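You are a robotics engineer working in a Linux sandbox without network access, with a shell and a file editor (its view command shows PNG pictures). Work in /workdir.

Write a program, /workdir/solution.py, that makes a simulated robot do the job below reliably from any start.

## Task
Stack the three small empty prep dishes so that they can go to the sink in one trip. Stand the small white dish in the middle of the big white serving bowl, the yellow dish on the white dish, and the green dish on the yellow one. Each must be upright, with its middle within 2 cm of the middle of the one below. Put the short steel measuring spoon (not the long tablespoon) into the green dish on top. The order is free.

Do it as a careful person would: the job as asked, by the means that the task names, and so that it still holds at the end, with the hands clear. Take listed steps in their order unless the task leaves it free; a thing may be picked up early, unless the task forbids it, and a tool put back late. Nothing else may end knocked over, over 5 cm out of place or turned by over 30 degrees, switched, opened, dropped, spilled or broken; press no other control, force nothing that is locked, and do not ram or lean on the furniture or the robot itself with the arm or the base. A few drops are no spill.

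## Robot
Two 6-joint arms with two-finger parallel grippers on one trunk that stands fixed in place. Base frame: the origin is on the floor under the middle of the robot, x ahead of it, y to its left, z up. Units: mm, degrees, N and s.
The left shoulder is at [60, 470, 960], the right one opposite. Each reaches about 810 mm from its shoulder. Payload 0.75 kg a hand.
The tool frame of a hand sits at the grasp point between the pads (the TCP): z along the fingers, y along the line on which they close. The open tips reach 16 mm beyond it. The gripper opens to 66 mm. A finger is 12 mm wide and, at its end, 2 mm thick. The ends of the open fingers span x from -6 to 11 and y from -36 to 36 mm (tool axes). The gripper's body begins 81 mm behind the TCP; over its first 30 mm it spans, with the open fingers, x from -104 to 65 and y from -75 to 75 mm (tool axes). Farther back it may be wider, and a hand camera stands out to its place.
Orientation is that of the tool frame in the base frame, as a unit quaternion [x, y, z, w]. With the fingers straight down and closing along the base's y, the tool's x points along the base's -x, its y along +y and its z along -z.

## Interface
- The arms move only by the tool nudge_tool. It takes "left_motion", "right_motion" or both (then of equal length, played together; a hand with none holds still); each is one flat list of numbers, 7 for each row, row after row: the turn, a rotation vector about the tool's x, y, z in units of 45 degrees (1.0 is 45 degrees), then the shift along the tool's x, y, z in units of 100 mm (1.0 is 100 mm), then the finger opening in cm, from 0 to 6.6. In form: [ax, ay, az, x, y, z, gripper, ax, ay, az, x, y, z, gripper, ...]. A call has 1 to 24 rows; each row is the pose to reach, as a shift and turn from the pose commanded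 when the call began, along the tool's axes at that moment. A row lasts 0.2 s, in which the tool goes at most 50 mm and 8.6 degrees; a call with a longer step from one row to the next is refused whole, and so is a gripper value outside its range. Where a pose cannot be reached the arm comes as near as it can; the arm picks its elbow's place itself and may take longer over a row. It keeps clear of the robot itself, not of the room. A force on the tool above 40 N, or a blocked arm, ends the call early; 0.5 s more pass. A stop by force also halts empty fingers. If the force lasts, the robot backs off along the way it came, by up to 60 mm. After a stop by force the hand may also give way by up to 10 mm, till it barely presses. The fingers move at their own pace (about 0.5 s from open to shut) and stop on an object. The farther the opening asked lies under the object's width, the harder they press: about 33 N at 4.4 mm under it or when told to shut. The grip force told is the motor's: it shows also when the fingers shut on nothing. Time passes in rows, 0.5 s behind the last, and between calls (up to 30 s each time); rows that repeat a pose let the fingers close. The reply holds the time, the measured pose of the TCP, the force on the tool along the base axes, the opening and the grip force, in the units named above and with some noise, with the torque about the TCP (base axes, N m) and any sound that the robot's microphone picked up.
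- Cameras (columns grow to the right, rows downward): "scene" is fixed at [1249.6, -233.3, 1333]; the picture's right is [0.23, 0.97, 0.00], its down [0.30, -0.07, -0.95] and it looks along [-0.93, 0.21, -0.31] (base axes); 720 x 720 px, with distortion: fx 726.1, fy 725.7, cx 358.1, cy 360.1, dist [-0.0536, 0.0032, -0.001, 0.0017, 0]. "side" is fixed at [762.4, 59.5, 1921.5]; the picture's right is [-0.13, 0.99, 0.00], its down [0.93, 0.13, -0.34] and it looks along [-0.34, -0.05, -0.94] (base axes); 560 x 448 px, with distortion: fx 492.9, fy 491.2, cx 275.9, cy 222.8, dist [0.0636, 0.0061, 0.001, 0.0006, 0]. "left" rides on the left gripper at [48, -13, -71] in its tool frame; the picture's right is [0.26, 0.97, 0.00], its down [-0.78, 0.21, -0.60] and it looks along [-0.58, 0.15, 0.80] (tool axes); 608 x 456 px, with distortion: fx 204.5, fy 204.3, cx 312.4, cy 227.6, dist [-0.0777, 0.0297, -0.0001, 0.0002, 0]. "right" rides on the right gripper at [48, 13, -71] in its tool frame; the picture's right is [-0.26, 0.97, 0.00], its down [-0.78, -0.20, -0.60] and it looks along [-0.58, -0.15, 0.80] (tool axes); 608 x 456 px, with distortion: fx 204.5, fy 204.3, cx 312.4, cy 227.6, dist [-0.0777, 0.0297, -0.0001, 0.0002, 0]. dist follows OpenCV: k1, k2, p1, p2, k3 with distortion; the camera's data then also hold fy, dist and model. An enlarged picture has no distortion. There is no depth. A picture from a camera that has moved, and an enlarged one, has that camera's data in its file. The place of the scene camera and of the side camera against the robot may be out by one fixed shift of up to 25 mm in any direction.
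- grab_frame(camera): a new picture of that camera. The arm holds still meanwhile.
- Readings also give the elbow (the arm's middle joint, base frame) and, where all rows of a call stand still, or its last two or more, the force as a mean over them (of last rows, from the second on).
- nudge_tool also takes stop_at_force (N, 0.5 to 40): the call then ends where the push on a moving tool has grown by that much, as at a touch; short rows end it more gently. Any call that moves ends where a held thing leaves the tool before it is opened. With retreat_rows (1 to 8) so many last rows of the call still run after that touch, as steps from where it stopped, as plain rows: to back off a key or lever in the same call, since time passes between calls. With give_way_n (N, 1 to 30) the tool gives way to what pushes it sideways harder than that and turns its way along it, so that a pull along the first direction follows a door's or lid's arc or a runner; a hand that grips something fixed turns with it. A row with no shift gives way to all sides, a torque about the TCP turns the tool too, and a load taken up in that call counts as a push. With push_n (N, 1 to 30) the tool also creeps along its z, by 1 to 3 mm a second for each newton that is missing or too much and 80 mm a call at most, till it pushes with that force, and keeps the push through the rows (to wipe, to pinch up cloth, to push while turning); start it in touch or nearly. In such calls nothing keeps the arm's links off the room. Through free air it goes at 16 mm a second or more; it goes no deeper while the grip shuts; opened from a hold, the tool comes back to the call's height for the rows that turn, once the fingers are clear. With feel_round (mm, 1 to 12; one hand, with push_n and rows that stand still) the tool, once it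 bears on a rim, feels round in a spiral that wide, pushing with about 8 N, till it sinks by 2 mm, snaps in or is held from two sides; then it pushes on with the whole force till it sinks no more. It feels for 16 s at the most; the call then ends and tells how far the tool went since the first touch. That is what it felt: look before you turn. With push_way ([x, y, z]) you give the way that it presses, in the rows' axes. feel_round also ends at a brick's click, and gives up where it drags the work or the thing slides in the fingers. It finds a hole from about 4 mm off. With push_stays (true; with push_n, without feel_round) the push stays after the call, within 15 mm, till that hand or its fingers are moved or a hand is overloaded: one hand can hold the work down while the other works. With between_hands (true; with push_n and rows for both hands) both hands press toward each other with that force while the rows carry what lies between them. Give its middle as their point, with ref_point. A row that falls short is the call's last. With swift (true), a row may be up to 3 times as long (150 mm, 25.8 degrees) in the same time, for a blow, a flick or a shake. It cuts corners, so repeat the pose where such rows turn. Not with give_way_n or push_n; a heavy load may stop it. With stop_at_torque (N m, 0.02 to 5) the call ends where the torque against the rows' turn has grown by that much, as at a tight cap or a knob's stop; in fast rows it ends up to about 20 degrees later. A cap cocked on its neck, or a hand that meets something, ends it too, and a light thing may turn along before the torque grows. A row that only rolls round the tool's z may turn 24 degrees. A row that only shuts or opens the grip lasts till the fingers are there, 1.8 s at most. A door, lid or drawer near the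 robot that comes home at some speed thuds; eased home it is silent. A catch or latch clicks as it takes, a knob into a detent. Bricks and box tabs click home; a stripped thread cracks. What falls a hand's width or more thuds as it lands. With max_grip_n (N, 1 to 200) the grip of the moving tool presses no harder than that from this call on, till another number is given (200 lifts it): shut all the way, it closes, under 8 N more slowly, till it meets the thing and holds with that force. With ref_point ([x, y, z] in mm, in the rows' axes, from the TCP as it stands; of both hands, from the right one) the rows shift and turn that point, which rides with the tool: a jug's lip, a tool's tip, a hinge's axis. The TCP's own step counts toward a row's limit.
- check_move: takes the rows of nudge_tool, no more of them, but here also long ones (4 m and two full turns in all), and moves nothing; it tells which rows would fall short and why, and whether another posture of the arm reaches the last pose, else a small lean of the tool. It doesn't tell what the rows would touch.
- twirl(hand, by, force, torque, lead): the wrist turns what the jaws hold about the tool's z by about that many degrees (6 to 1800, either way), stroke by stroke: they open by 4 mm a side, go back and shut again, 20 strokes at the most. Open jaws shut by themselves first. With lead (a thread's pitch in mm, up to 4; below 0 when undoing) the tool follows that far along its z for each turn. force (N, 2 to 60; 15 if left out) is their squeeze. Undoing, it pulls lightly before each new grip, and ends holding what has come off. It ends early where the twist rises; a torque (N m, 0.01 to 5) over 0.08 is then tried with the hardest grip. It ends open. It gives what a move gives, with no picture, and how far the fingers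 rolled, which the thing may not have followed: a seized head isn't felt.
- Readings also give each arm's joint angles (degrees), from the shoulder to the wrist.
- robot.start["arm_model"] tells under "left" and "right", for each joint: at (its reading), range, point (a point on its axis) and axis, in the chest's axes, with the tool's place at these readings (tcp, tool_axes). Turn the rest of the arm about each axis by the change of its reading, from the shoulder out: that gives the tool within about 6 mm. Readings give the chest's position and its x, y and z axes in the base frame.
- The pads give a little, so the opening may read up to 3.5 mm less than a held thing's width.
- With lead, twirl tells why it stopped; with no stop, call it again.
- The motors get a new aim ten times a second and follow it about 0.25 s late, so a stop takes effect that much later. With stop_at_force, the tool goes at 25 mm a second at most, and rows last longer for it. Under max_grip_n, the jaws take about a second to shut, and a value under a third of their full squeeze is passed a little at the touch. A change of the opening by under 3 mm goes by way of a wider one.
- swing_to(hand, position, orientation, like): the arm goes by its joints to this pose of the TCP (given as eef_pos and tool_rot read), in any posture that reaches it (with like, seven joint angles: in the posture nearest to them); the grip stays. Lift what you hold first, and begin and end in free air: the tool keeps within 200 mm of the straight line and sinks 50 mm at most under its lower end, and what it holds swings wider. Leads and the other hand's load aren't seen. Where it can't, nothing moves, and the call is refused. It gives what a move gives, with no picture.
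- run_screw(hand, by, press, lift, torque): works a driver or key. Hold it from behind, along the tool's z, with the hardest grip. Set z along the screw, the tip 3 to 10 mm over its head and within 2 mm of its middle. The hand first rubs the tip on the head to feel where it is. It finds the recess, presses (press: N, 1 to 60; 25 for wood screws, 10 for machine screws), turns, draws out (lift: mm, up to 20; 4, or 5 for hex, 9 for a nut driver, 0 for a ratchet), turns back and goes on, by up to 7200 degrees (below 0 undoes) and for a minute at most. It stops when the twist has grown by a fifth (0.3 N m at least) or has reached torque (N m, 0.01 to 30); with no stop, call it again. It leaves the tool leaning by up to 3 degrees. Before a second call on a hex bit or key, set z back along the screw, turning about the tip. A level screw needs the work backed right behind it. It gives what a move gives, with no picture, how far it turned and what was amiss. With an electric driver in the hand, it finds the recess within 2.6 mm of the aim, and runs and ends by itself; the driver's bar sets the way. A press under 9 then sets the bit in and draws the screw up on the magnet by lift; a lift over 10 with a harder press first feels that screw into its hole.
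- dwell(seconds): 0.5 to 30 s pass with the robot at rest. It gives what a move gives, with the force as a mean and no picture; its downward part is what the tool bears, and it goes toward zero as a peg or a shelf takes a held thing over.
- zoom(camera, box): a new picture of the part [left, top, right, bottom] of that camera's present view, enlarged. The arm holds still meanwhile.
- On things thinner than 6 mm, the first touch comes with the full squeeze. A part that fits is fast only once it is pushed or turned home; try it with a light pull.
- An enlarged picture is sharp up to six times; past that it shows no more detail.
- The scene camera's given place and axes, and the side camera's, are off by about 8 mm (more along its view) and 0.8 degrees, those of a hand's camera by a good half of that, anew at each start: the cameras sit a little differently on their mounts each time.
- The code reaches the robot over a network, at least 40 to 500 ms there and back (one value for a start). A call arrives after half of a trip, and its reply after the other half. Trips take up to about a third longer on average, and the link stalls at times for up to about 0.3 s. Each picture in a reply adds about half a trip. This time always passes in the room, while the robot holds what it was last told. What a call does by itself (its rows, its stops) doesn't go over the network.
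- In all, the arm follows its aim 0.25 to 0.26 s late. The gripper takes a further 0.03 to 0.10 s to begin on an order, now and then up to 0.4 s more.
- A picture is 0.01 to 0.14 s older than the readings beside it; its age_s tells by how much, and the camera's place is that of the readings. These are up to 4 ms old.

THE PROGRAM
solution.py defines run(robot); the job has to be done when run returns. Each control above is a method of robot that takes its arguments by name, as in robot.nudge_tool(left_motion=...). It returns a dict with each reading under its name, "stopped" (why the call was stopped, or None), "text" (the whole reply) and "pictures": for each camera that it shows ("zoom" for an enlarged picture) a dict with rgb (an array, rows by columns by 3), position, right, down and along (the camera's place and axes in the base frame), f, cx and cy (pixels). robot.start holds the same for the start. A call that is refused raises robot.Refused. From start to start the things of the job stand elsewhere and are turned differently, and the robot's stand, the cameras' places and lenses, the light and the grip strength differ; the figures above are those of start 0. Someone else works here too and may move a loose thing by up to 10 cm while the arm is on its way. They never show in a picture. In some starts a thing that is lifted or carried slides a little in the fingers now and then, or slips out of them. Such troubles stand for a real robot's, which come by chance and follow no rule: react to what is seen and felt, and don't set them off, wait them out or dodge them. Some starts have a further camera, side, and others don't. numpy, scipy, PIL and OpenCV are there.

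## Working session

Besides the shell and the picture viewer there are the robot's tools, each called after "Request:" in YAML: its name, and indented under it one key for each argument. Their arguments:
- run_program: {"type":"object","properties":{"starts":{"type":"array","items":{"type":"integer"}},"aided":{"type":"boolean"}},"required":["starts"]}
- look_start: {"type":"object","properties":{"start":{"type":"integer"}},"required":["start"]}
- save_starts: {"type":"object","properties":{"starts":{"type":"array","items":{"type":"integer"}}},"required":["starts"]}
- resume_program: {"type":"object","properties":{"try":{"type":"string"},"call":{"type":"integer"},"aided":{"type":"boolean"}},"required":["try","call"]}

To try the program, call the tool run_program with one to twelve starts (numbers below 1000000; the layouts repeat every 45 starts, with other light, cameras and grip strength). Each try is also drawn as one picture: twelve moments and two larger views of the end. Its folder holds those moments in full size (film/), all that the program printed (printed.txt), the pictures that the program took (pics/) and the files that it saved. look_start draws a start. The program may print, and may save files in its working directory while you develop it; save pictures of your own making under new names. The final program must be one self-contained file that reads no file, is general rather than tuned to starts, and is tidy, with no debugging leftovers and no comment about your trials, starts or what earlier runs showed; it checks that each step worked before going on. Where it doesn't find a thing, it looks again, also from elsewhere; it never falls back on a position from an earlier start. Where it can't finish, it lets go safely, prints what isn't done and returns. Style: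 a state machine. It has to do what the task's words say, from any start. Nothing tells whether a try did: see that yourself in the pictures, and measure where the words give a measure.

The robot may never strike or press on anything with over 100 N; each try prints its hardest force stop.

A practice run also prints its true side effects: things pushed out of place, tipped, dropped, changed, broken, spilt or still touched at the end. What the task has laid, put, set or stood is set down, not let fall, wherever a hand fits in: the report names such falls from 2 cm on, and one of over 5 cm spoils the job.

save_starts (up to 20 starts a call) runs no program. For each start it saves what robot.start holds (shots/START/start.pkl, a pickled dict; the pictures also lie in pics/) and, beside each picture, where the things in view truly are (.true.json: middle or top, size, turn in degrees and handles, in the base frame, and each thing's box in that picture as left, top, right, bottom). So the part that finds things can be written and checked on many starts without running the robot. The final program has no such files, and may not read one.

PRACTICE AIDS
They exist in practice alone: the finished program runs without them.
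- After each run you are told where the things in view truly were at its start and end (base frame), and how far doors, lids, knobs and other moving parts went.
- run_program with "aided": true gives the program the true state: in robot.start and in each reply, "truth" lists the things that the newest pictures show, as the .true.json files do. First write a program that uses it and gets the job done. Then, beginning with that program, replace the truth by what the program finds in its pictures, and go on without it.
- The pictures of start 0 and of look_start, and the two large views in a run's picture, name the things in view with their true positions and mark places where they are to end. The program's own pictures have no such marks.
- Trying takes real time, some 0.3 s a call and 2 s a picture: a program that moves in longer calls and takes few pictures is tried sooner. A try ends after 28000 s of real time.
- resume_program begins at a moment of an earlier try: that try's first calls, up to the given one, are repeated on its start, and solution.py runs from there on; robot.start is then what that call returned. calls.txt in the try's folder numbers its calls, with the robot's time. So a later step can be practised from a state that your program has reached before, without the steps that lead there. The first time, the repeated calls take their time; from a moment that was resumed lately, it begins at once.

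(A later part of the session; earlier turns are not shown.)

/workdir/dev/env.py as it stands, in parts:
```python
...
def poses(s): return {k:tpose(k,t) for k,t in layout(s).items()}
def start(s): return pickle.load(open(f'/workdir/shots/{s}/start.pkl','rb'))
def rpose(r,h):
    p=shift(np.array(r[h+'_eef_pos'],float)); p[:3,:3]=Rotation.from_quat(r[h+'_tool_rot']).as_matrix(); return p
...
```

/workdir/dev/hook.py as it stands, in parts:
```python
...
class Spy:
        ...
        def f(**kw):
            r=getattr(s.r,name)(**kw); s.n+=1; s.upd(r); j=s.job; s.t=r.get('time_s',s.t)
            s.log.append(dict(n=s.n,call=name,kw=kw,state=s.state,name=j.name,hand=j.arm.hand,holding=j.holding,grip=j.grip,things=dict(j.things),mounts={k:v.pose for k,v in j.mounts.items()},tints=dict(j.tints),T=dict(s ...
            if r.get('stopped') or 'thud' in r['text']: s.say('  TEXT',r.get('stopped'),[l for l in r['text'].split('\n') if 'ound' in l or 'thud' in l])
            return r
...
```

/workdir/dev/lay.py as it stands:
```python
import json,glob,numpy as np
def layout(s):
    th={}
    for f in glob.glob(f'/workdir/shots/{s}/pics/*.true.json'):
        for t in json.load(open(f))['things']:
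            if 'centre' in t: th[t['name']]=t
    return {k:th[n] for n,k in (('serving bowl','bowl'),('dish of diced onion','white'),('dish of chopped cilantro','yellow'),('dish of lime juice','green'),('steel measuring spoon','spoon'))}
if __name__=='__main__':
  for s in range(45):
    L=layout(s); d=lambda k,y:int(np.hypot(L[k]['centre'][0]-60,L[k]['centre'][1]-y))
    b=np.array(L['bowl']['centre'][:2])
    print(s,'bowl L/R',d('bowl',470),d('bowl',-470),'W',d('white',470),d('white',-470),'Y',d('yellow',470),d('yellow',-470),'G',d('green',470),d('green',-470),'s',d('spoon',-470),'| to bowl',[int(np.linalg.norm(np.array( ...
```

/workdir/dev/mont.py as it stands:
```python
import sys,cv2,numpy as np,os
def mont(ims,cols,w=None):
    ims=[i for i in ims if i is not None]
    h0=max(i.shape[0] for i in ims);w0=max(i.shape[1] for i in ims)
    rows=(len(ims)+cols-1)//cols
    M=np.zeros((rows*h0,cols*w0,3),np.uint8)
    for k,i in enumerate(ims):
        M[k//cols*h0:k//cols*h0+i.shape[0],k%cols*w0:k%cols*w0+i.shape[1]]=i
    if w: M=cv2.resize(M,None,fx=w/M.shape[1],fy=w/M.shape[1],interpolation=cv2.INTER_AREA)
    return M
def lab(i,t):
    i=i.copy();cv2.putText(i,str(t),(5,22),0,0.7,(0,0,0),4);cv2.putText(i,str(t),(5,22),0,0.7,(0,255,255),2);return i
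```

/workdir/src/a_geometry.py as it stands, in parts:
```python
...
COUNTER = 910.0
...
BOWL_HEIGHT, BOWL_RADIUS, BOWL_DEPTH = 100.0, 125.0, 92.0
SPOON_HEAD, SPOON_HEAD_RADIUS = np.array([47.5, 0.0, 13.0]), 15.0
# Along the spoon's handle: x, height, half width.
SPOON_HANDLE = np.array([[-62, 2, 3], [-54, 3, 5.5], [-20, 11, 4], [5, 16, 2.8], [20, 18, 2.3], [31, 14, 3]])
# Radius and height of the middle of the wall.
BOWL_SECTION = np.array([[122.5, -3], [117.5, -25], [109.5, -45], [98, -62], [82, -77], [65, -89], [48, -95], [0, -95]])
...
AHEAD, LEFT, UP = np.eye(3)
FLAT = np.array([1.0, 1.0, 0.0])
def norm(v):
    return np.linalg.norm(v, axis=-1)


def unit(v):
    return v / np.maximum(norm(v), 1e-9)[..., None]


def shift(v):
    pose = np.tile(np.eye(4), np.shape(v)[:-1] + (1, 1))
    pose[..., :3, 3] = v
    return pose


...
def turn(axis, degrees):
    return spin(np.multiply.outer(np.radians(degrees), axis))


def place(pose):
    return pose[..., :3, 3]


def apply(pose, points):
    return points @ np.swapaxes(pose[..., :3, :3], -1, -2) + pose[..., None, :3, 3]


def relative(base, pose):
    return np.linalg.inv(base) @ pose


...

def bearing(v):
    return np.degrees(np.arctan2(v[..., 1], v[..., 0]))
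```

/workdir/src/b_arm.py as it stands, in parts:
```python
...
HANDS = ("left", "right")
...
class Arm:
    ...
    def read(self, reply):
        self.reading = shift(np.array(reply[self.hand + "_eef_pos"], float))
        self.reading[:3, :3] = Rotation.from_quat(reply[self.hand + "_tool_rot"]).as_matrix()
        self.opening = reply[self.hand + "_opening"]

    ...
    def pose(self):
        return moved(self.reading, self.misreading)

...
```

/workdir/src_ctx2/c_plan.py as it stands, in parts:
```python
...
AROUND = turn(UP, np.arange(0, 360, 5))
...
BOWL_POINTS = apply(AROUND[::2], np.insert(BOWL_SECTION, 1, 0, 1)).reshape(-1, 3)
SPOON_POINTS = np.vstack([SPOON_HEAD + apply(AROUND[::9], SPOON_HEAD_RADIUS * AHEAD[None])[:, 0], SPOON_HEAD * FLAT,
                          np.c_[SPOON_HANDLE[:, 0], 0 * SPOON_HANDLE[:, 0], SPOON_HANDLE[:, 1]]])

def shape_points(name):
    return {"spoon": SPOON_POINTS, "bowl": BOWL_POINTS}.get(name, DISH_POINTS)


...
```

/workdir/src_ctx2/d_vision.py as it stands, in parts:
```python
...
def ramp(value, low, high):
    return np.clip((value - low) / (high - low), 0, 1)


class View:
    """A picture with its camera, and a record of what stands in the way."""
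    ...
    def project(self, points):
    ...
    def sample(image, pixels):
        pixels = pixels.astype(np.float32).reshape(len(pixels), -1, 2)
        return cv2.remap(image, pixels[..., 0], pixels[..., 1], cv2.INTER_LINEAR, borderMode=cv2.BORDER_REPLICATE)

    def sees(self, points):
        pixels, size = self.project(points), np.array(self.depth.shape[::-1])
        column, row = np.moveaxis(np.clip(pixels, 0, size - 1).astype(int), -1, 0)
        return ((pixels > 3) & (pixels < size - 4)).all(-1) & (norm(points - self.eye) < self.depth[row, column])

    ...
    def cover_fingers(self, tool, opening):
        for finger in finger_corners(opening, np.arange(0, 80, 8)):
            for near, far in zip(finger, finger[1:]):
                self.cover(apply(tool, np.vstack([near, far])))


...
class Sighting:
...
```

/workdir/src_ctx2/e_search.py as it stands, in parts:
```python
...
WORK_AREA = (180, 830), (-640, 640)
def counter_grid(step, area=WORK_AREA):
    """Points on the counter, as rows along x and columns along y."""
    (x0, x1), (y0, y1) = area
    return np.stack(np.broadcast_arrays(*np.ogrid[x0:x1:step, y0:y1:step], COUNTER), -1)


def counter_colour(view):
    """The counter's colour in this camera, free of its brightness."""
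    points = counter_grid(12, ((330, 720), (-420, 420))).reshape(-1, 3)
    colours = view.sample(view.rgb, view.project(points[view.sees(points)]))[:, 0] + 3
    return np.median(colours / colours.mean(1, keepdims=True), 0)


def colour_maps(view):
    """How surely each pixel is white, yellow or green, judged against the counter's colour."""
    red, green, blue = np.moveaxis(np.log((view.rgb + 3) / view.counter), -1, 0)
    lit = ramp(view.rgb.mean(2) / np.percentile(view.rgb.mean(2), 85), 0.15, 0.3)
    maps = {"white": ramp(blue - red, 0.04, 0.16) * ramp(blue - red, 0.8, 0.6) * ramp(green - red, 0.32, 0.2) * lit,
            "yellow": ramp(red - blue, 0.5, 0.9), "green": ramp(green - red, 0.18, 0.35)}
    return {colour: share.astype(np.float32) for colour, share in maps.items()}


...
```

View /workdir/pics/m.png

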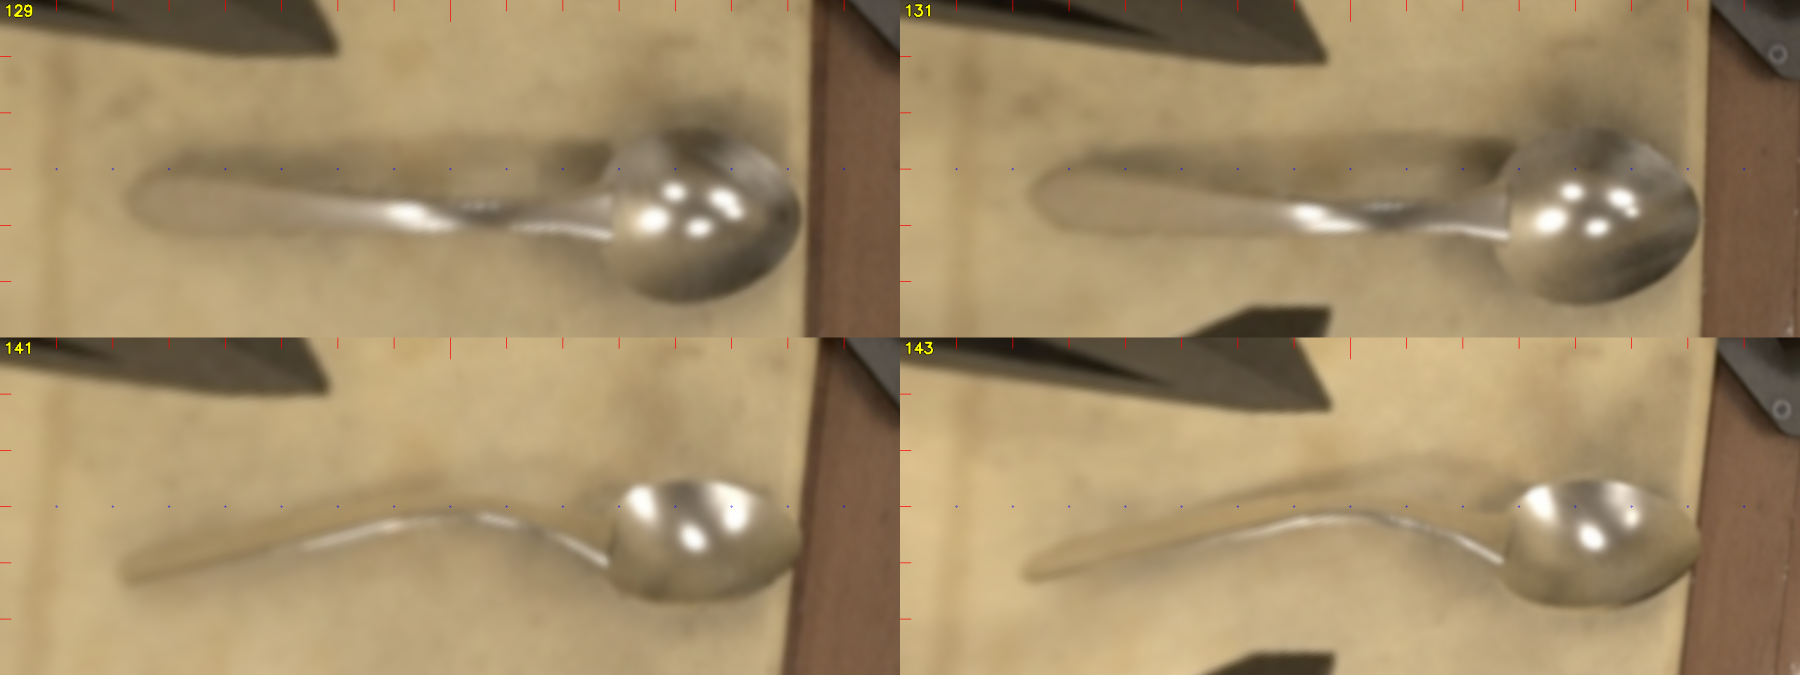

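```bash
cd /workdir && python - <<'E'
a=open('src/a_geometry.py').read()
i=a.index('SPOON_HEAD, SPOON_HEAD_RADIUS'); j=a.index('# Radius and height of the middle')
a=a[:i]+'''# The spoon's head: middle and half axes. Along its handle: x, height, half width.
SPOON_HEAD, SPOON_HEAD_AXES = np.array([44.5, 0.0, 7.0]), np.array([18.0, 15.0, 6.0])
SPOON_HANDLE = np.array([[-62, 1.5, 3], [-52, 3.5, 5.5], [-35, 8, 4.8], [-20, 12.5, 3.8], [3, 17.5, 2.7], [15, 16, 2.8], [27, 10.5, 4]])
'''+a[j:]
a=a.replace('''def bearing(v):''','''def along_handle(x):
    """Points on the middle line of the spoon's handle."""
    return np.stack([x, 0 * x, np.interp(x, *SPOON_HANDLE.T[:2])], -1)


def bearing(v):''')
open('src/a_geometry.py','w').write(a)
c=open('src/c_plan.py').read()
i=c.index('SPOON_POINTS = '); j=c.index('def shape_points')
c=c[:i]+'''SPOON_POINTS = np.vstack([SPOON_HEAD + SPOON_HEAD_AXES * np.vstack([AROUND[::6, :3, 0], -UP]), along_handle(np.arange(-62.0, 27, 8))])


'''+c[j:]
open('src/c_plan.py','w').write(c)
E
cat > dev/sp.py <<'E'
STATIONS = np.arange(-56.0, 23, 6)
BEYOND = np.array([-76.0, -86, -96])


def spoon_match(view, poses):
    """How well the picture shows a spoon in each of these poses: the shares for its head and its handle."""
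    eye = place(relative(poses, view.camera))[:, None]

    def colours(points):
        world = apply(poses, points + 0 * eye)
        return np.log(view.sample(view.rgb, view.project(world)) + 8), view.sees(world)

    def step(a, b):
        change = a - b
        return change[..., 2] - change[..., 0], change.mean(-1)

    def mean(values, seen):
        return (values * seen).sum(1) / np.maximum(seen.sum(1), 0.7 * seen.shape[1])

    sight = unit((eye - SPOON_HEAD) / SPOON_HEAD_AXES)
    sideways = unit(np.cross(sight, AHEAD))
    cos, sin = AROUND[::4, :2, 0].T[..., None]
    rim = SPOON_HEAD_AXES * (cos * sideways + sin * np.cross(sight, sideways))
    (inner, seen), (outer, seen_too) = (colours(SPOON_HEAD + rim + gap * unit(rim)) for gap in (-3, 3))
    middle, _ = colours(SPOON_HEAD + 0.4 * rim)
    blue, bright = step(inner, outer)
    border = mean(np.tanh(blue / 0.15) * 0.7 + np.tanh(np.abs(bright) / 0.2) * 0.3, seen & seen_too)
    filled = mean(np.tanh(step(middle, outer)[0] / 0.2), seen & seen_too)

    x = np.r_[STATIONS, BEYOND]
    line = along_handle(x)
    across = unit(np.cross(eye - line, AHEAD)) * (np.interp(x, *SPOON_HANDLE.T[::2]) + 3)[:, None]
    (centre, seen), (left, seen_left), (right, seen_right) = (colours(line + side * across) for side in (0, -1, 1))
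    (blue_left, bright_left), (blue_right, bright_right) = step(centre, left), step(centre, right)
    ridge = np.tanh(np.maximum(np.minimum(blue_left, blue_right), -0.02) / 0.08
                    + np.minimum(np.abs(bright_left), np.abs(bright_right)) / 0.2)
    seen &= seen_left & seen_right
    count = len(STATIONS)
    return (border + filled) / 2, mean(ridge[:, :count], seen[:, :count]) - 0.5 * np.maximum(mean(ridge[:, count:], seen[:, count:]) - 0.15, 0)


def lying_spoon(state, level):
    """Poses of a spoon that lies on a level surface, from the x and y of its head, its bearing and its roll."""
    x, y, heading, roll = np.moveaxis(state, -1, 0)
    angle = np.radians(roll)
    height = np.hypot(SPOON_HEAD_AXES[1] * np.sin(angle), SPOON_HEAD[2] * np.cos(angle))
    pitch = np.interp(np.abs((roll + 180) % 360 - 180), [0, 90, 180], [0, -5, -4])
    return (shift(np.stack([x, y, level + height + np.maximum(-np.cos(angle), 0)], -1)) @ turn(UP, heading) @ turn(LEFT, pitch)
            @ turn(AHEAD, roll) @ shift(-SPOON_HEAD))


def climb(score, state, steps, rounds=6):
    """The state near this one that scores best, and its score."""
    moves = np.stack(np.meshgrid(*[(0, -1, 1)] * len(steps)), -1).reshape(-1, len(steps)) * steps
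    for scale in np.geomspace(1, 0.25, rounds):
        scores = score(state + scale * moves)
        state = state + scale * moves[scores.argmax()]
    return state, scores.max()


def find_spoon(view, level=COUNTER, area=WORK_AREA):
    """Find the short spoon: a bluish oval on the counter with a handle of the right length."""
    grid = counter_grid(2, area) * FLAT + (level + SPOON_HEAD[2]) * UP
    colours = np.log(view.sample(view.rgb, view.project(grid)) + 8)
    blue, seen = colours[..., 2] - colours[..., 0], view.sees(grid)
    inside = cv2.GaussianBlur(blue, (0, 0), 3)
    round_about = np.sort([np.roll(inside, np.round(15 * pose[:2, 0]).astype(int), (0, 1)) for pose in AROUND[::6]], 0)
    blob = np.minimum(inside - round_about[-4], 0.5) * seen
    peaks = np.argwhere((blob == cv2.dilate(blob, np.ones((13, 13)))) & (blob > 0.04))
    peaks = peaks[np.argsort(-blob[tuple(peaks.T)])][:12]

    def score(states):
        head, handle = spoon_match(view, lying_spoon(states, level))
        upright = np.cos(np.radians(states[:, 3]))
        return np.sqrt(np.maximum(head, 0.01) * np.maximum(handle, 0.01)) - 0.02 * (1 - upright)

    found = []
    for peak in peaks:
        states = np.array([[*grid[tuple(peak)][:2], heading, roll] for heading in range(0, 360, 3) for roll in (0, -50, 50, 180)])
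        found.append(climb(score, states[score(states).argmax()], np.array([2.5, 2.5, 2.5, 15])))
    if not found: return None
    found.sort(key=lambda f:-f[1])
    state, quality = found[0]
    s=Sighting(lying_spoon(state, level), quality, quality); s.all=found
    return s
E
cat > dev/tsp.py <<'E'
exec(open('/workdir/dev/env.py').read()); exec(open('/workdir/dev/sp.py').read())
cam=sys.argv[1]; ims=[]; t0=time.time(); out=[]
for s in range(0,60):
    S=start(s); v=View(S['pictures'][cam]); P=poses(s)['spoon']
    if cam in HANDS: v.cover_fingers(rpose(S,cam),66)
    v.counter=counter_colour(v)
    vis=v.sees(apply(P,SPOON_POINTS)).mean()
    r=find_spoon(v); H=apply(P,SPOON_HEAD[None])[0]
    good=[(st,q) for st,q in (r.all if r else []) if norm(st[:2]-H[:2])<45]; bad=[(st,q) for st,q in (r.all if r else []) if norm(st[:2]-H[:2])>=45]
    dy=(good[0][0][2]-bearing(P[:3,0])+180)%360-180 if good else 0
    out.append('%2d v%.1f %s bad %s'%(s,vis,'q%.2f dyaw%4.0f r%4.0f'%(good[0][1],dy,good[0][0][3]) if good else '-'*20,'%.2f@%d,%d'%(bad[0][1],*bad[0][0][:2]) if bad else '-'))
for i in range(0,60,3): print(' | '.join('%-48s'%o for o in out[i:i+3]))
print((time.time()-t0)/60)
E
python dev/tsp.py right; python dev/tsp.py scene
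```

```text
 0 v0.1 -------------------- bad 0.65@183,-426   |  1 v0.8 -------------------- bad 0.68@175,-538   |  2 v0.0 -------------------- bad 0.77@217,-369  
 3 v0.8 -------------------- bad 0.66@200,-101   |  4 v1.0 q0.62 dyaw   0 r  24 bad 0.79@332,-234   |  5 v0.7 q0.59 dyaw-124 r -35 bad 0.78@799,-319  
 6 v0.6 -------------------- bad 0.65@188,-466   |  7 v0.8 q0.72 dyaw   1 r  -7 bad 0.73@183,-470   |  8 v1.0 -------------------- bad 0.69@187,-480  
 9 v0.1 -------------------- bad 0.74@793,-245   | 10 v0.8 q0.44 dyaw  14 r 166 bad 0.61@190,-542   | 11 v1.0 q0.78 dyaw   4 r  10 bad 0.71@184,-555  
12 v0.0 -------------------- bad 0.79@276,-396   | 13 v1.0 q0.81 dyaw   1 r   4 bad 0.78@384,-200   | 14 v0.9 q0.73 dyaw  -8 r   3 bad 0.71@637,47    
15 v0.3 -------------------- bad 0.70@186,-565   | 16 v1.0 q0.71 dyaw   3 r  -7 bad 0.72@180,-570   | 17 v0.2 -------------------- bad 0.57@181,-394  
18 v0.0 -------------------- bad 0.69@264,-394   | 19 v0.8 q0.75 dyaw 154 r  50 bad 0.76@228,-307   | 20 v0.9 -------------------- bad 0.57@184,-319  
21 v0.2 -------------------- bad 0.57@194,-370   | 22 v0.8 q0.58 dyaw   1 r  22 bad 0.73@756,-196   | 23 v0.0 -------------------- bad 0.70@215,-374  
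24 v1.0 -------------------- bad 0.69@192,-539   | 25 v0.7 -------------------- bad 0.69@191,-108   | 26 v1.0 q0.54 dyaw -79 r  51 bad 0.75@764,-195  
27 v0.7 -------------------- bad 0.73@181,-496   | 28 v0.6 -------------------- bad 0.66@196,-539   | 29 v0.1 -------------------- bad 0.67@181,-389  
30 v0.5 q0.75 dyaw  -5 r -18 bad 0.67@296,-243   | 31 v0.9 -------------------- bad 0.67@179,-449   | 32 v0.8 -------------------- bad 0.65@182,-499  
33 v1.0 q0.71 dyaw   1 r  13 bad 0.74@715,-236   | 34 v1.0 -------------------- bad 0.65@179,-464   | 35 v0.4 -------------------- bad 0.75@417,-91   
36 v1.0 q0.75 dyaw   5 r -19 bad 0.72@427,-195   | 37 v1.0 q0.77 dyaw  -3 r   8 bad 0.58@175,-481   | 38 v0.2 -------------------- bad 0.71@521,14    
39 v0.8 -------------------- bad 0.63@186,-389   | 40 v0.6 q0.77 dyaw -67 r  -2 bad 0.76@209,-466   | 41 v0.7 q0.50 dyaw  53 r  55 bad 0.58@271,-97   
42 v0.8 -------------------- bad 0.66@182,-485   | 43 v0.2 -------------------- bad 0.57@185,-426   | 44 v1.0 q0.78 dyaw   1 r  12 bad 0.73@221,-321  
45 v0.0 -------------------- bad 0.64@198,-389   | 46 v0.9 -------------------- bad 0.67@176,-513   | 47 v1.0 q0.62 dyaw  -4 r  19 bad 0.74@430,222   
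48 v1.0 -------------------- bad 0.72@198,-22    | 49 v0.9 -------------------- bad 0.56@190,-330   | 50 v0.6 -------------------- bad 0.79@798,-462  
51 v0.6 -------------------- bad 0.68@189,-473   | 52 v1.0 q0.76 dyaw   4 r  13 bad 0.78@251,-61    | 53 v1.0 -------------------- bad 0.69@180,-493  
54 v0.1 -------------------- bad 0.78@452,326    | 55 v0.2 -------------------- bad 0.65@814,113    | 56 v1.0 q0.76 dyaw   4 r  12 bad 0.79@206,-378  
57 v0.1 -------------------- bad 0.67@187,-568   | 58 v1.0 q0.78 dyaw  -0 r -11 bad 0.85@214,-391   | 59 v1.0 q0.83 dyaw  -2 r   0 bad 0.69@397,-236  
0.4281343460083008
 0 v1.0 q0.75 dyaw  -3 r  15 bad 0.80@725,-200   |  1 v1.0 -------------------- bad 0.67@240,-365   |  2 v1.0 q0.82 dyaw  -0 r   6 bad 0.76@565,-268  
 3 v1.0 q0.80 dyaw   1 r -12 bad 0.78@454,-264   |  4 v1.0 -------------------- bad 0.75@766,-293   |  5 v1.0 q0.87 dyaw  -1 r -19 bad 0.79@376,-321  
 6 v1.0 q0.71 dyaw   7 r -11 bad 0.72@773,-73    |  7 v1.0 q0.82 dyaw  -4 r  19 bad 0.76@689,473    |  8 v1.0 q0.70 dyaw   0 r  20 bad 0.77@744,-272  
 9 v1.0 -------------------- bad 0.83@410,-383   | 10 v1.0 -------------------- bad 0.81@760,-131   | 11 v1.0 q0.82 dyaw  -4 r  15 bad 0.79@550,604   
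12 v1.0 q0.75 dyaw  -6 r  -1 bad 0.74@475,-182   | 13 v1.0 q0.76 dyaw   6 r 202 bad 0.75@718,-189   | 14 v1.0 -------------------- bad 0.81@707,245   
15 v1.0 -------------------- bad 0.80@814,76     | 16 v1.0 q0.86 dyaw   1 r  18 bad 0.83@549,466    | 17 v1.0 q0.78 dyaw   5 r -30 bad 0.70@301,375   
18 v1.0 q0.67 dyaw   9 r -31 bad 0.73@636,565    | 19 v1.0 q0.71 dyaw   3 r  12 bad 0.83@803,-35    | 20 v1.0 q0.75 dyaw   8 r -22 bad 0.69@703,-239  
21 v1.0 q0.80 dyaw  -7 r  15 bad 0.84@529,504    | 22 v1.0 q0.67 dyaw  15 r -12 bad 0.70@742,2      | 23 v1.0 q0.80 dyaw  -4 r  21 bad 0.87@803,-188  
24 v1.0 q0.78 dyaw  -1 r   6 bad 0.78@817,-209   | 25 v1.0 -------------------- bad 0.77@574,136    | 26 v1.0 q0.76 dyaw   1 r  -9 bad 0.71@745,-294  
27 v1.0 -------------------- bad 0.68@190,505    | 28 v1.0 q0.83 dyaw  11 r   7 bad 0.77@641,519    | 29 v1.0 q0.77 dyaw   6 r -15 bad 0.67@572,548   
30 v1.0 q0.72 dyaw  -0 r -20 bad 0.81@802,-42    | 31 v1.0 -------------------- bad 0.76@240,473    | 32 v1.0 -------------------- bad 0.84@809,-413  
33 v1.0 q0.75 dyaw   5 r -19 bad 0.72@779,-252   | 34 v1.0 q0.51 dyaw-159 r   0 bad 0.64@225,-399   | 35 v1.0 -------------------- bad 0.83@478,-178  
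36 v1.0 -------------------- bad 0.80@374,-306   | 37 v1.0 q0.59 dyaw-178 r -64 bad 0.83@279,-226   | 38 v1.0 -------------------- bad 0.85@529,478   
39 v1.0 q0.69 dyaw   1 r   0 bad 0.72@528,507    | 40 v1.0 q0.78 dyaw   1 r -28 bad 0.76@774,-156   | 41 v1.0 q0.58 dyaw  45 r -13 bad 0.82@795,-79   
42 v1.0 q0.84 dyaw   1 r -24 bad 0.79@464,-343   | 43 v1.0 q0.72 dyaw  -4 r   5 bad 0.74@820,-72    | 44 v1.0 -------------------- bad 0.73@214,432   
45 v1.0 q0.84 dyaw  -1 r  46 bad 0.67@607,439    | 46 v1.0 -------------------- bad 0.64@355,-311   | 47 v1.0 q0.75 dyaw  -4 r  13 bad 0.80@716,106   
48 v1.0 q0.72 dyaw   2 r -33 bad 0.68@788,-46    | 49 v1.0 -------------------- bad 0.87@369,-226   | 50 v1.0 q0.91 dyaw   0 r  -5 bad 0.75@633,594   
51 v1.0 q0.85 dyaw   2 r  -9 bad 0.79@363,-337   | 52 v1.0 q0.75 dyaw  -5 r  23 bad 0.78@704,482    | 53 v1.0 q0.77 dyaw   1 r  -4 bad 0.71@757,-245  
54 v1.0 q0.78 dyaw  -2 r  15 bad 0.75@791,-335   | 55 v1.0 q0.86 dyaw   9 r -16 bad 0.70@448,-317   | 56 v1.0 q0.86 dyaw   1 r   1 bad 0.80@764,70    
57 v1.0 -------------------- bad 0.72@832,-4     | 58 v1.0 -------------------- bad 0.74@381,-141   | 59 v1.0 q0.63 dyaw  79 r   8 bad 0.73@732,103   
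0.43334803978602093
```

```bash
cd /workdir && python - <<'E'
exec(open('/workdir/dev/env.py').read())
ims=[]
for s,cam in ((1,'right'),(4,'right'),(20,'right'),(34,'right'),(9,'scene'),(14,'left')):
    S=start(s); v=View(S['pictures'][cam])
    if cam in HANDS: v.cover_fingers(rpose(S,cam),66)
    v.counter=counter_colour(v)
    g=counter_grid(2.5,((150,830),(-640,640))); c=v.sample(v.rgb,v.project(g))
    r,gr,b=np.moveaxis(np.log((c+3)/v.counter),-1,0)
    A=(255*(c[...,::-1]/255)**.75).astype(np.uint8)
    B=np.clip(np.stack([128+400*(b-r),128+800*(gr-r),128+0*r],-1),0,255).astype(np.uint8)
    C=np.repeat(np.clip(128+400*(b-r),0,255).astype(np.uint8)[...,None],3,2)
    D=np.repeat(np.clip(128+800*(gr-r),0,255).astype(np.uint8)[...,None],3,2)
    ims+=[lab(A,f'{s} {cam}'),C,D]
cv2.imwrite('/workdir/pics/m.png',mont(ims,3))
E
```

```text
(no output)
```

View /workdir/pics/m.png

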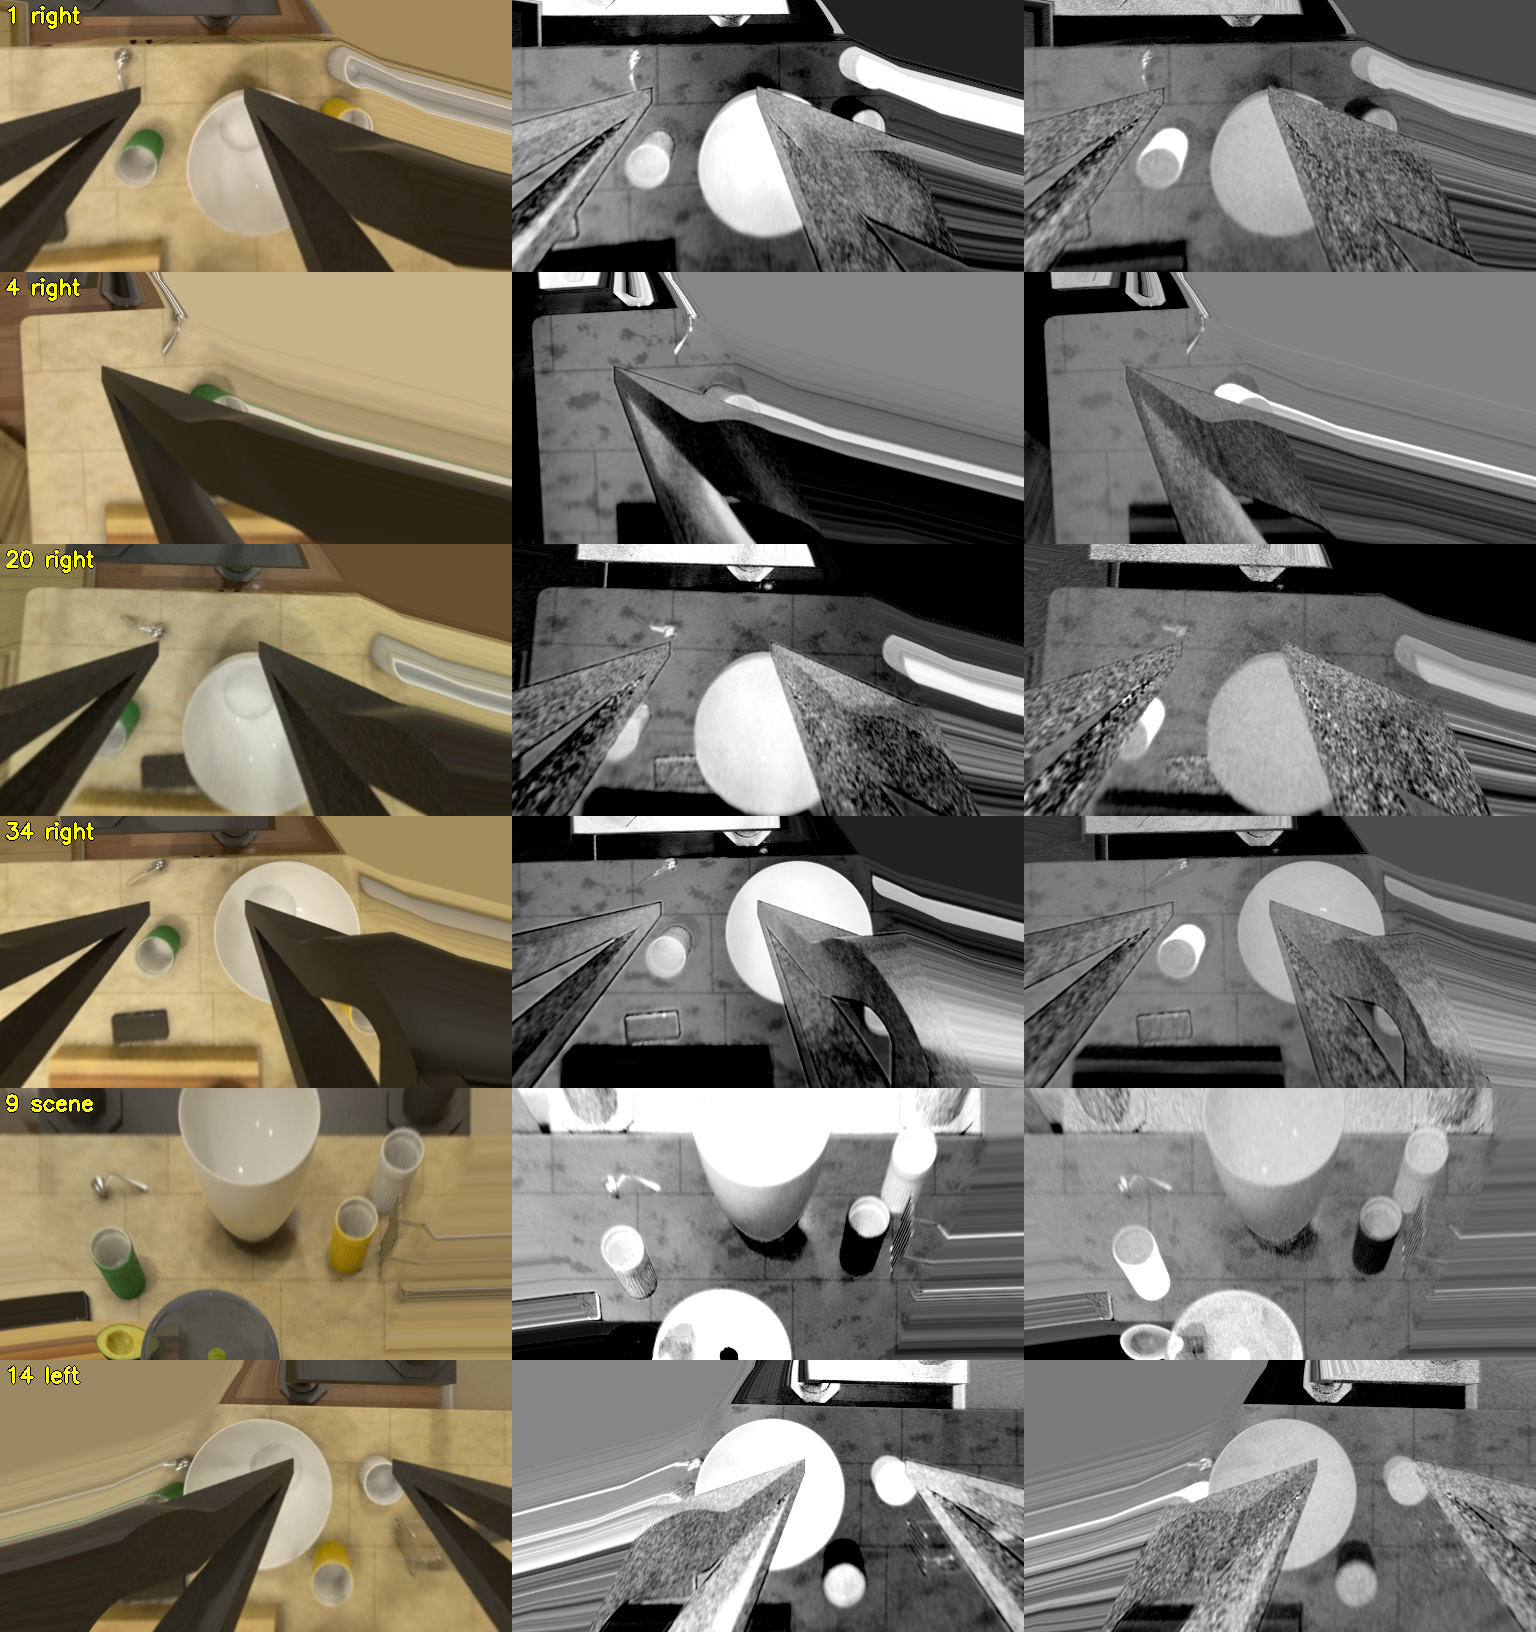

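```bash
cd /workdir && python - <<'E'
s=open('src/e_search.py').read()
s=s.replace('''            "yellow": ramp(red - blue, 0.5, 0.9), "green": ramp(green - red, 0.18, 0.35)}
''','''            "yellow": ramp(red - blue, 0.5, 0.9), "green": ramp(green - red, 0.18, 0.35),
            "bare": ramp(blue - red, 0.2, 0.1) * ramp(blue - red, -0.42, -0.3) * ramp(np.abs(green - red), 0.15, 0.1) * lit ** 3}
''').replace("How surely each pixel is white, yellow or green, judged","How surely each pixel is white, yellow, green or bare counter, judged")
open('src/e_search.py','w').write(s)
s=open('dev/sp.py').read()
s=s.replace('''    blob = np.minimum(inside - round_about[-4], 0.5) * seen
''','''    bare = colour_maps(view)["bare"]
    clear = cv2.blur(view.sample(bare, view.project(grid)) * seen, (41, 41)) / (cv2.blur(1.0 * seen, (41, 41)) + 0.05)
    blob = np.minimum(inside - round_about[-4], 0.3) * seen * ramp(clear, 0.3, 0.6)
''').replace('''        head, handle = spoon_match(view, lying_spoon(states, level))
''','''        poses = lying_spoon(states, level)
        head, handle = spoon_match(view, poses)
        points = apply(poses, SURROUND)
        seen = view.sees(points)
        alone = ramp((view.sample(bare, view.project(points)) * seen).sum(1) / (seen.sum(1) + 1), 0.4, 0.8)
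''').replace("np.maximum(handle, 0.01)) -","np.maximum(handle, 0.01)) * (0.3 + 0.7 * alone) -")
s=s.replace('''BEYOND = ''','''SURROUND = np.vstack([SPOON_HEAD + 26 * AROUND[9:64:6, :3, 0] * [-1, 1, 0]] + [along_handle(STATIONS[:-2:2]) + side * LEFT for side in (-13, 13)])
BEYOND = ''')
open('dev/sp.py','w').write(s)
E
python dev/tsp.py right; python dev/tsp.py scene
```

```text
 0 v0.1 -------------------- bad 0.45@751,-315   |  1 v0.8 q0.69 dyaw   1 r -11 bad 0.55@346,-338   |  2 v0.0 q0.40 dyaw-104 r 184 bad 0.41@674,-386  
 3 v0.8 q0.41 dyaw   4 r  50 bad 0.45@628,39     |  4 v1.0 q0.62 dyaw  -0 r  24 bad 0.76@334,-232   |  5 v0.7 q0.46 dyaw  50 r -39 bad 0.47@464,263   
 6 v0.6 q0.68 dyaw 111 r  44 bad 0.46@646,-359   |  7 v0.8 q0.71 dyaw   2 r   6 bad 0.59@361,-498   |  8 v1.0 q0.80 dyaw   0 r -20 bad 0.68@356,-266  
 9 v0.1 -------------------- bad 0.36@827,-155   | 10 v0.8 q0.44 dyaw  14 r 166 bad 0.40@715,-450   | 11 v1.0 q0.78 dyaw   4 r  10 bad 0.54@818,-574  
12 v0.0 -------------------- bad 0.47@754,-289   | 13 v1.0 q0.81 dyaw   1 r   4 bad 0.65@387,-196   | 14 v0.9 q0.73 dyaw  -8 r   3 bad 0.63@636,55    
15 v0.3 -------------------- bad 0.40@635,-365   | 16 v1.0 q0.71 dyaw   3 r  -7 bad 0.50@360,-222   | 17 v0.2 -------------------- bad 0.52@675,82    
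18 v0.0 -------------------- bad 0.50@428,-610   | 19 v0.8 q0.71 dyaw  -1 r  -4 bad 0.52@390,-632   | 20 v0.9 -------------------- bad 0.48@183,-449  
21 v0.2 -------------------- bad 0.47@723,-406   | 22 v0.8 q0.58 dyaw   1 r  22 bad 0.35@177,-483   | 23 v0.0 -------------------- bad 0.42@658,-339  
24 v1.0 q0.84 dyaw  -3 r  11 bad 0.63@396,-172   | 25 v0.7 -------------------- bad 0.57@341,-354   | 26 v1.0 q0.51 dyaw -84 r  46 bad 0.39@248,-419  
27 v0.7 q0.61 dyaw  69 r  44 bad 0.45@371,-310   | 28 v0.6 -------------------- bad 0.52@768,-376   | 29 v0.1 -------------------- bad 0.60@731,-415  
30 v0.5 q0.75 dyaw  -5 r -18 bad 0.64@296,-244   | 31 v0.9 q0.84 dyaw  -7 r  14 bad 0.43@683,-363   | 32 v0.8 q0.69 dyaw   1 r  -4 bad 0.61@406,-448  
33 v1.0 q0.71 dyaw   1 r  13 bad 0.49@781,-39    | 34 v1.0 q0.65 dyaw   4 r  -7 bad 0.48@641,-323   | 35 v0.4 -------------------- bad 0.73@414,-89   
36 v1.0 q0.73 dyaw   6 r  -6 bad 0.65@429,-192   | 37 v1.0 q0.77 dyaw  -3 r   8 bad 0.55@388,-209   | 38 v0.2 q0.30 dyaw -88 r -12 bad 0.63@527,19    
39 v0.8 q0.61 dyaw -13 r  -9 bad 0.64@305,-298   | 40 v0.6 q0.77 dyaw -67 r  -2 bad 0.56@769,-439   | 41 v0.7 q0.50 dyaw  53 r  55 bad 0.45@652,-270  
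42 v0.8 q0.73 dyaw  -4 r  31 bad 0.52@410,252    | 43 v0.2 -------------------- bad 0.51@446,317    | 44 v1.0 q0.78 dyaw   1 r  12 bad 0.62@323,-128  
45 v0.0 -------------------- bad 0.49@732,-300   | 46 v0.9 q0.81 dyaw   2 r  -4 bad 0.48@343,-338   | 47 v1.0 q0.62 dyaw  -4 r  19 bad 0.47@431,226   
48 v1.0 q0.64 dyaw   0 r  -8 bad 0.47@683,-350   | 49 v0.9 q0.75 dyaw   7 r  21 bad 0.49@325,-229   | 50 v0.6 -------------------- bad 0.43@675,54    
51 v0.6 q0.66 dyaw 110 r  45 bad 0.42@390,288    | 52 v1.0 q0.76 dyaw   4 r  13 bad 0.67@376,-481   | 53 v1.0 q0.72 dyaw  -4 r  -5 bad 0.72@349,-265  
54 v0.1 -------------------- bad 0.42@809,-496   | 55 v0.2 -------------------- bad 0.47@449,-627   | 56 v1.0 q0.76 dyaw   4 r  12 bad 0.52@818,-575  
57 v0.1 -------------------- bad 0.42@717,-437   | 58 v1.0 q0.78 dyaw  -0 r -11 bad 0.62@381,-195   | 59 v1.0 q0.83 dyaw  -2 r   0 bad 0.69@397,-236  
0.3597443501154582
 0 v1.0 q0.75 dyaw  -3 r  15 bad 0.58@559,-344   |  1 v1.0 -------------------- bad 0.62@702,-61    |  2 v1.0 q0.82 dyaw  -0 r   6 bad 0.73@666,618   
 3 v1.0 q0.54 dyaw  -1 r   4 bad 0.52@454,-265   |  4 v1.0 -------------------- bad 0.74@533,514    |  5 v1.0 q0.77 dyaw  -4 r  11 bad 0.78@532,500   
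 6 v1.0 q0.71 dyaw   7 r -11 bad 0.55@822,-103   |  7 v1.0 q0.82 dyaw  -4 r  19 bad 0.77@690,471    |  8 v1.0 -------------------- bad 0.64@358,-258  
 9 v1.0 -------------------- bad 0.81@407,-384   | 10 v1.0 -------------------- bad 0.77@352,-219   | 11 v1.0 q0.82 dyaw  -4 r  15 bad 0.79@550,604   
12 v1.0 q0.75 dyaw  -6 r  -4 bad 0.70@470,-180   | 13 v1.0 q0.76 dyaw   6 r 204 bad 0.54@347,-186   | 14 v1.0 -------------------- bad 0.70@802,170   
15 v1.0 -------------------- bad 0.43@765,106    | 16 v1.0 -------------------- bad 0.83@550,466    | 17 v1.0 q0.78 dyaw   5 r -16 bad 0.60@446,121   
18 v1.0 q0.65 dyaw   9 r -35 bad 0.60@646,611    | 19 v1.0 q0.71 dyaw   3 r  12 bad 0.76@798,-37    | 20 v1.0 q0.73 dyaw   7 r  -7 bad 0.69@501,346   
21 v1.0 q0.79 dyaw  -7 r   7 bad 0.84@529,504    | 22 v1.0 q0.67 dyaw  15 r -12 bad 0.55@250,-440   | 23 v1.0 q0.78 dyaw  -4 r   7 bad 0.62@455,-214  
24 v1.0 q0.73 dyaw  -6 r  -4 bad 0.66@388,-182   | 25 v1.0 -------------------- bad 0.57@436,385    | 26 v1.0 q0.76 dyaw   1 r  -9 bad 0.56@581,116   
27 v1.0 -------------------- bad 0.51@518,-50    | 28 v1.0 q0.84 dyaw   8 r   2 bad -               | 29 v1.0 q0.77 dyaw   7 r -14 bad 0.66@573,548   
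30 v1.0 q0.72 dyaw  -0 r -20 bad 0.50@555,119    | 31 v1.0 -------------------- bad 0.70@346,-217   | 32 v1.0 -------------------- bad 0.66@488,433   
33 v1.0 q0.73 dyaw   8 r   8 bad 0.59@465,54     | 34 v1.0 -------------------- bad 0.52@609,309    | 35 v1.0 -------------------- bad 0.83@478,-178  
36 v1.0 -------------------- bad 0.79@371,-306   | 37 v1.0 q0.62 dyaw 177 r  -4 bad 0.83@280,-226   | 38 v1.0 -------------------- bad 0.85@529,478   
39 v1.0 q0.69 dyaw   1 r   0 bad 0.63@523,509    | 40 v1.0 q0.78 dyaw   1 r -28 bad 0.61@508,98     | 41 v1.0 q0.48 dyaw   7 r   2 bad 0.65@537,448   
42 v1.0 q0.83 dyaw   2 r -11 bad 0.76@554,436    | 43 v1.0 q0.71 dyaw  -7 r   5 bad 0.67@575,512    | 44 v1.0 -------------------- bad 0.59@569,504   
45 v1.0 q0.83 dyaw  -2 r  42 bad 0.67@607,439    | 46 v1.0 -------------------- bad 0.49@359,-315   | 47 v1.0 q0.75 dyaw  -4 r  13 bad 0.62@547,-265  
48 v1.0 -------------------- bad 0.51@510,391    | 49 v1.0 q0.62 dyaw  -1 r  15 bad 0.83@364,-222   | 50 v1.0 q0.91 dyaw   0 r  -5 bad -              
51 v1.0 q0.85 dyaw   2 r  -9 bad 0.77@363,-330   | 52 v1.0 q0.75 dyaw  -5 r  23 bad 0.78@704,483    | 53 v1.0 -------------------- bad 0.46@326,-267  
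54 v1.0 q0.77 dyaw  -3 r   9 bad 0.73@574,442    | 55 v1.0 q0.85 dyaw   7 r  -7 bad -               | 56 v1.0 q0.86 dyaw   1 r   1 bad 0.74@815,184   
57 v1.0 -------------------- bad 0.71@346,-328   | 58 v1.0 -------------------- bad 0.74@381,-141   | 59 v1.0 q0.66 dyaw -17 r 179 bad 0.53@491,396   
0.46594378153483074
```

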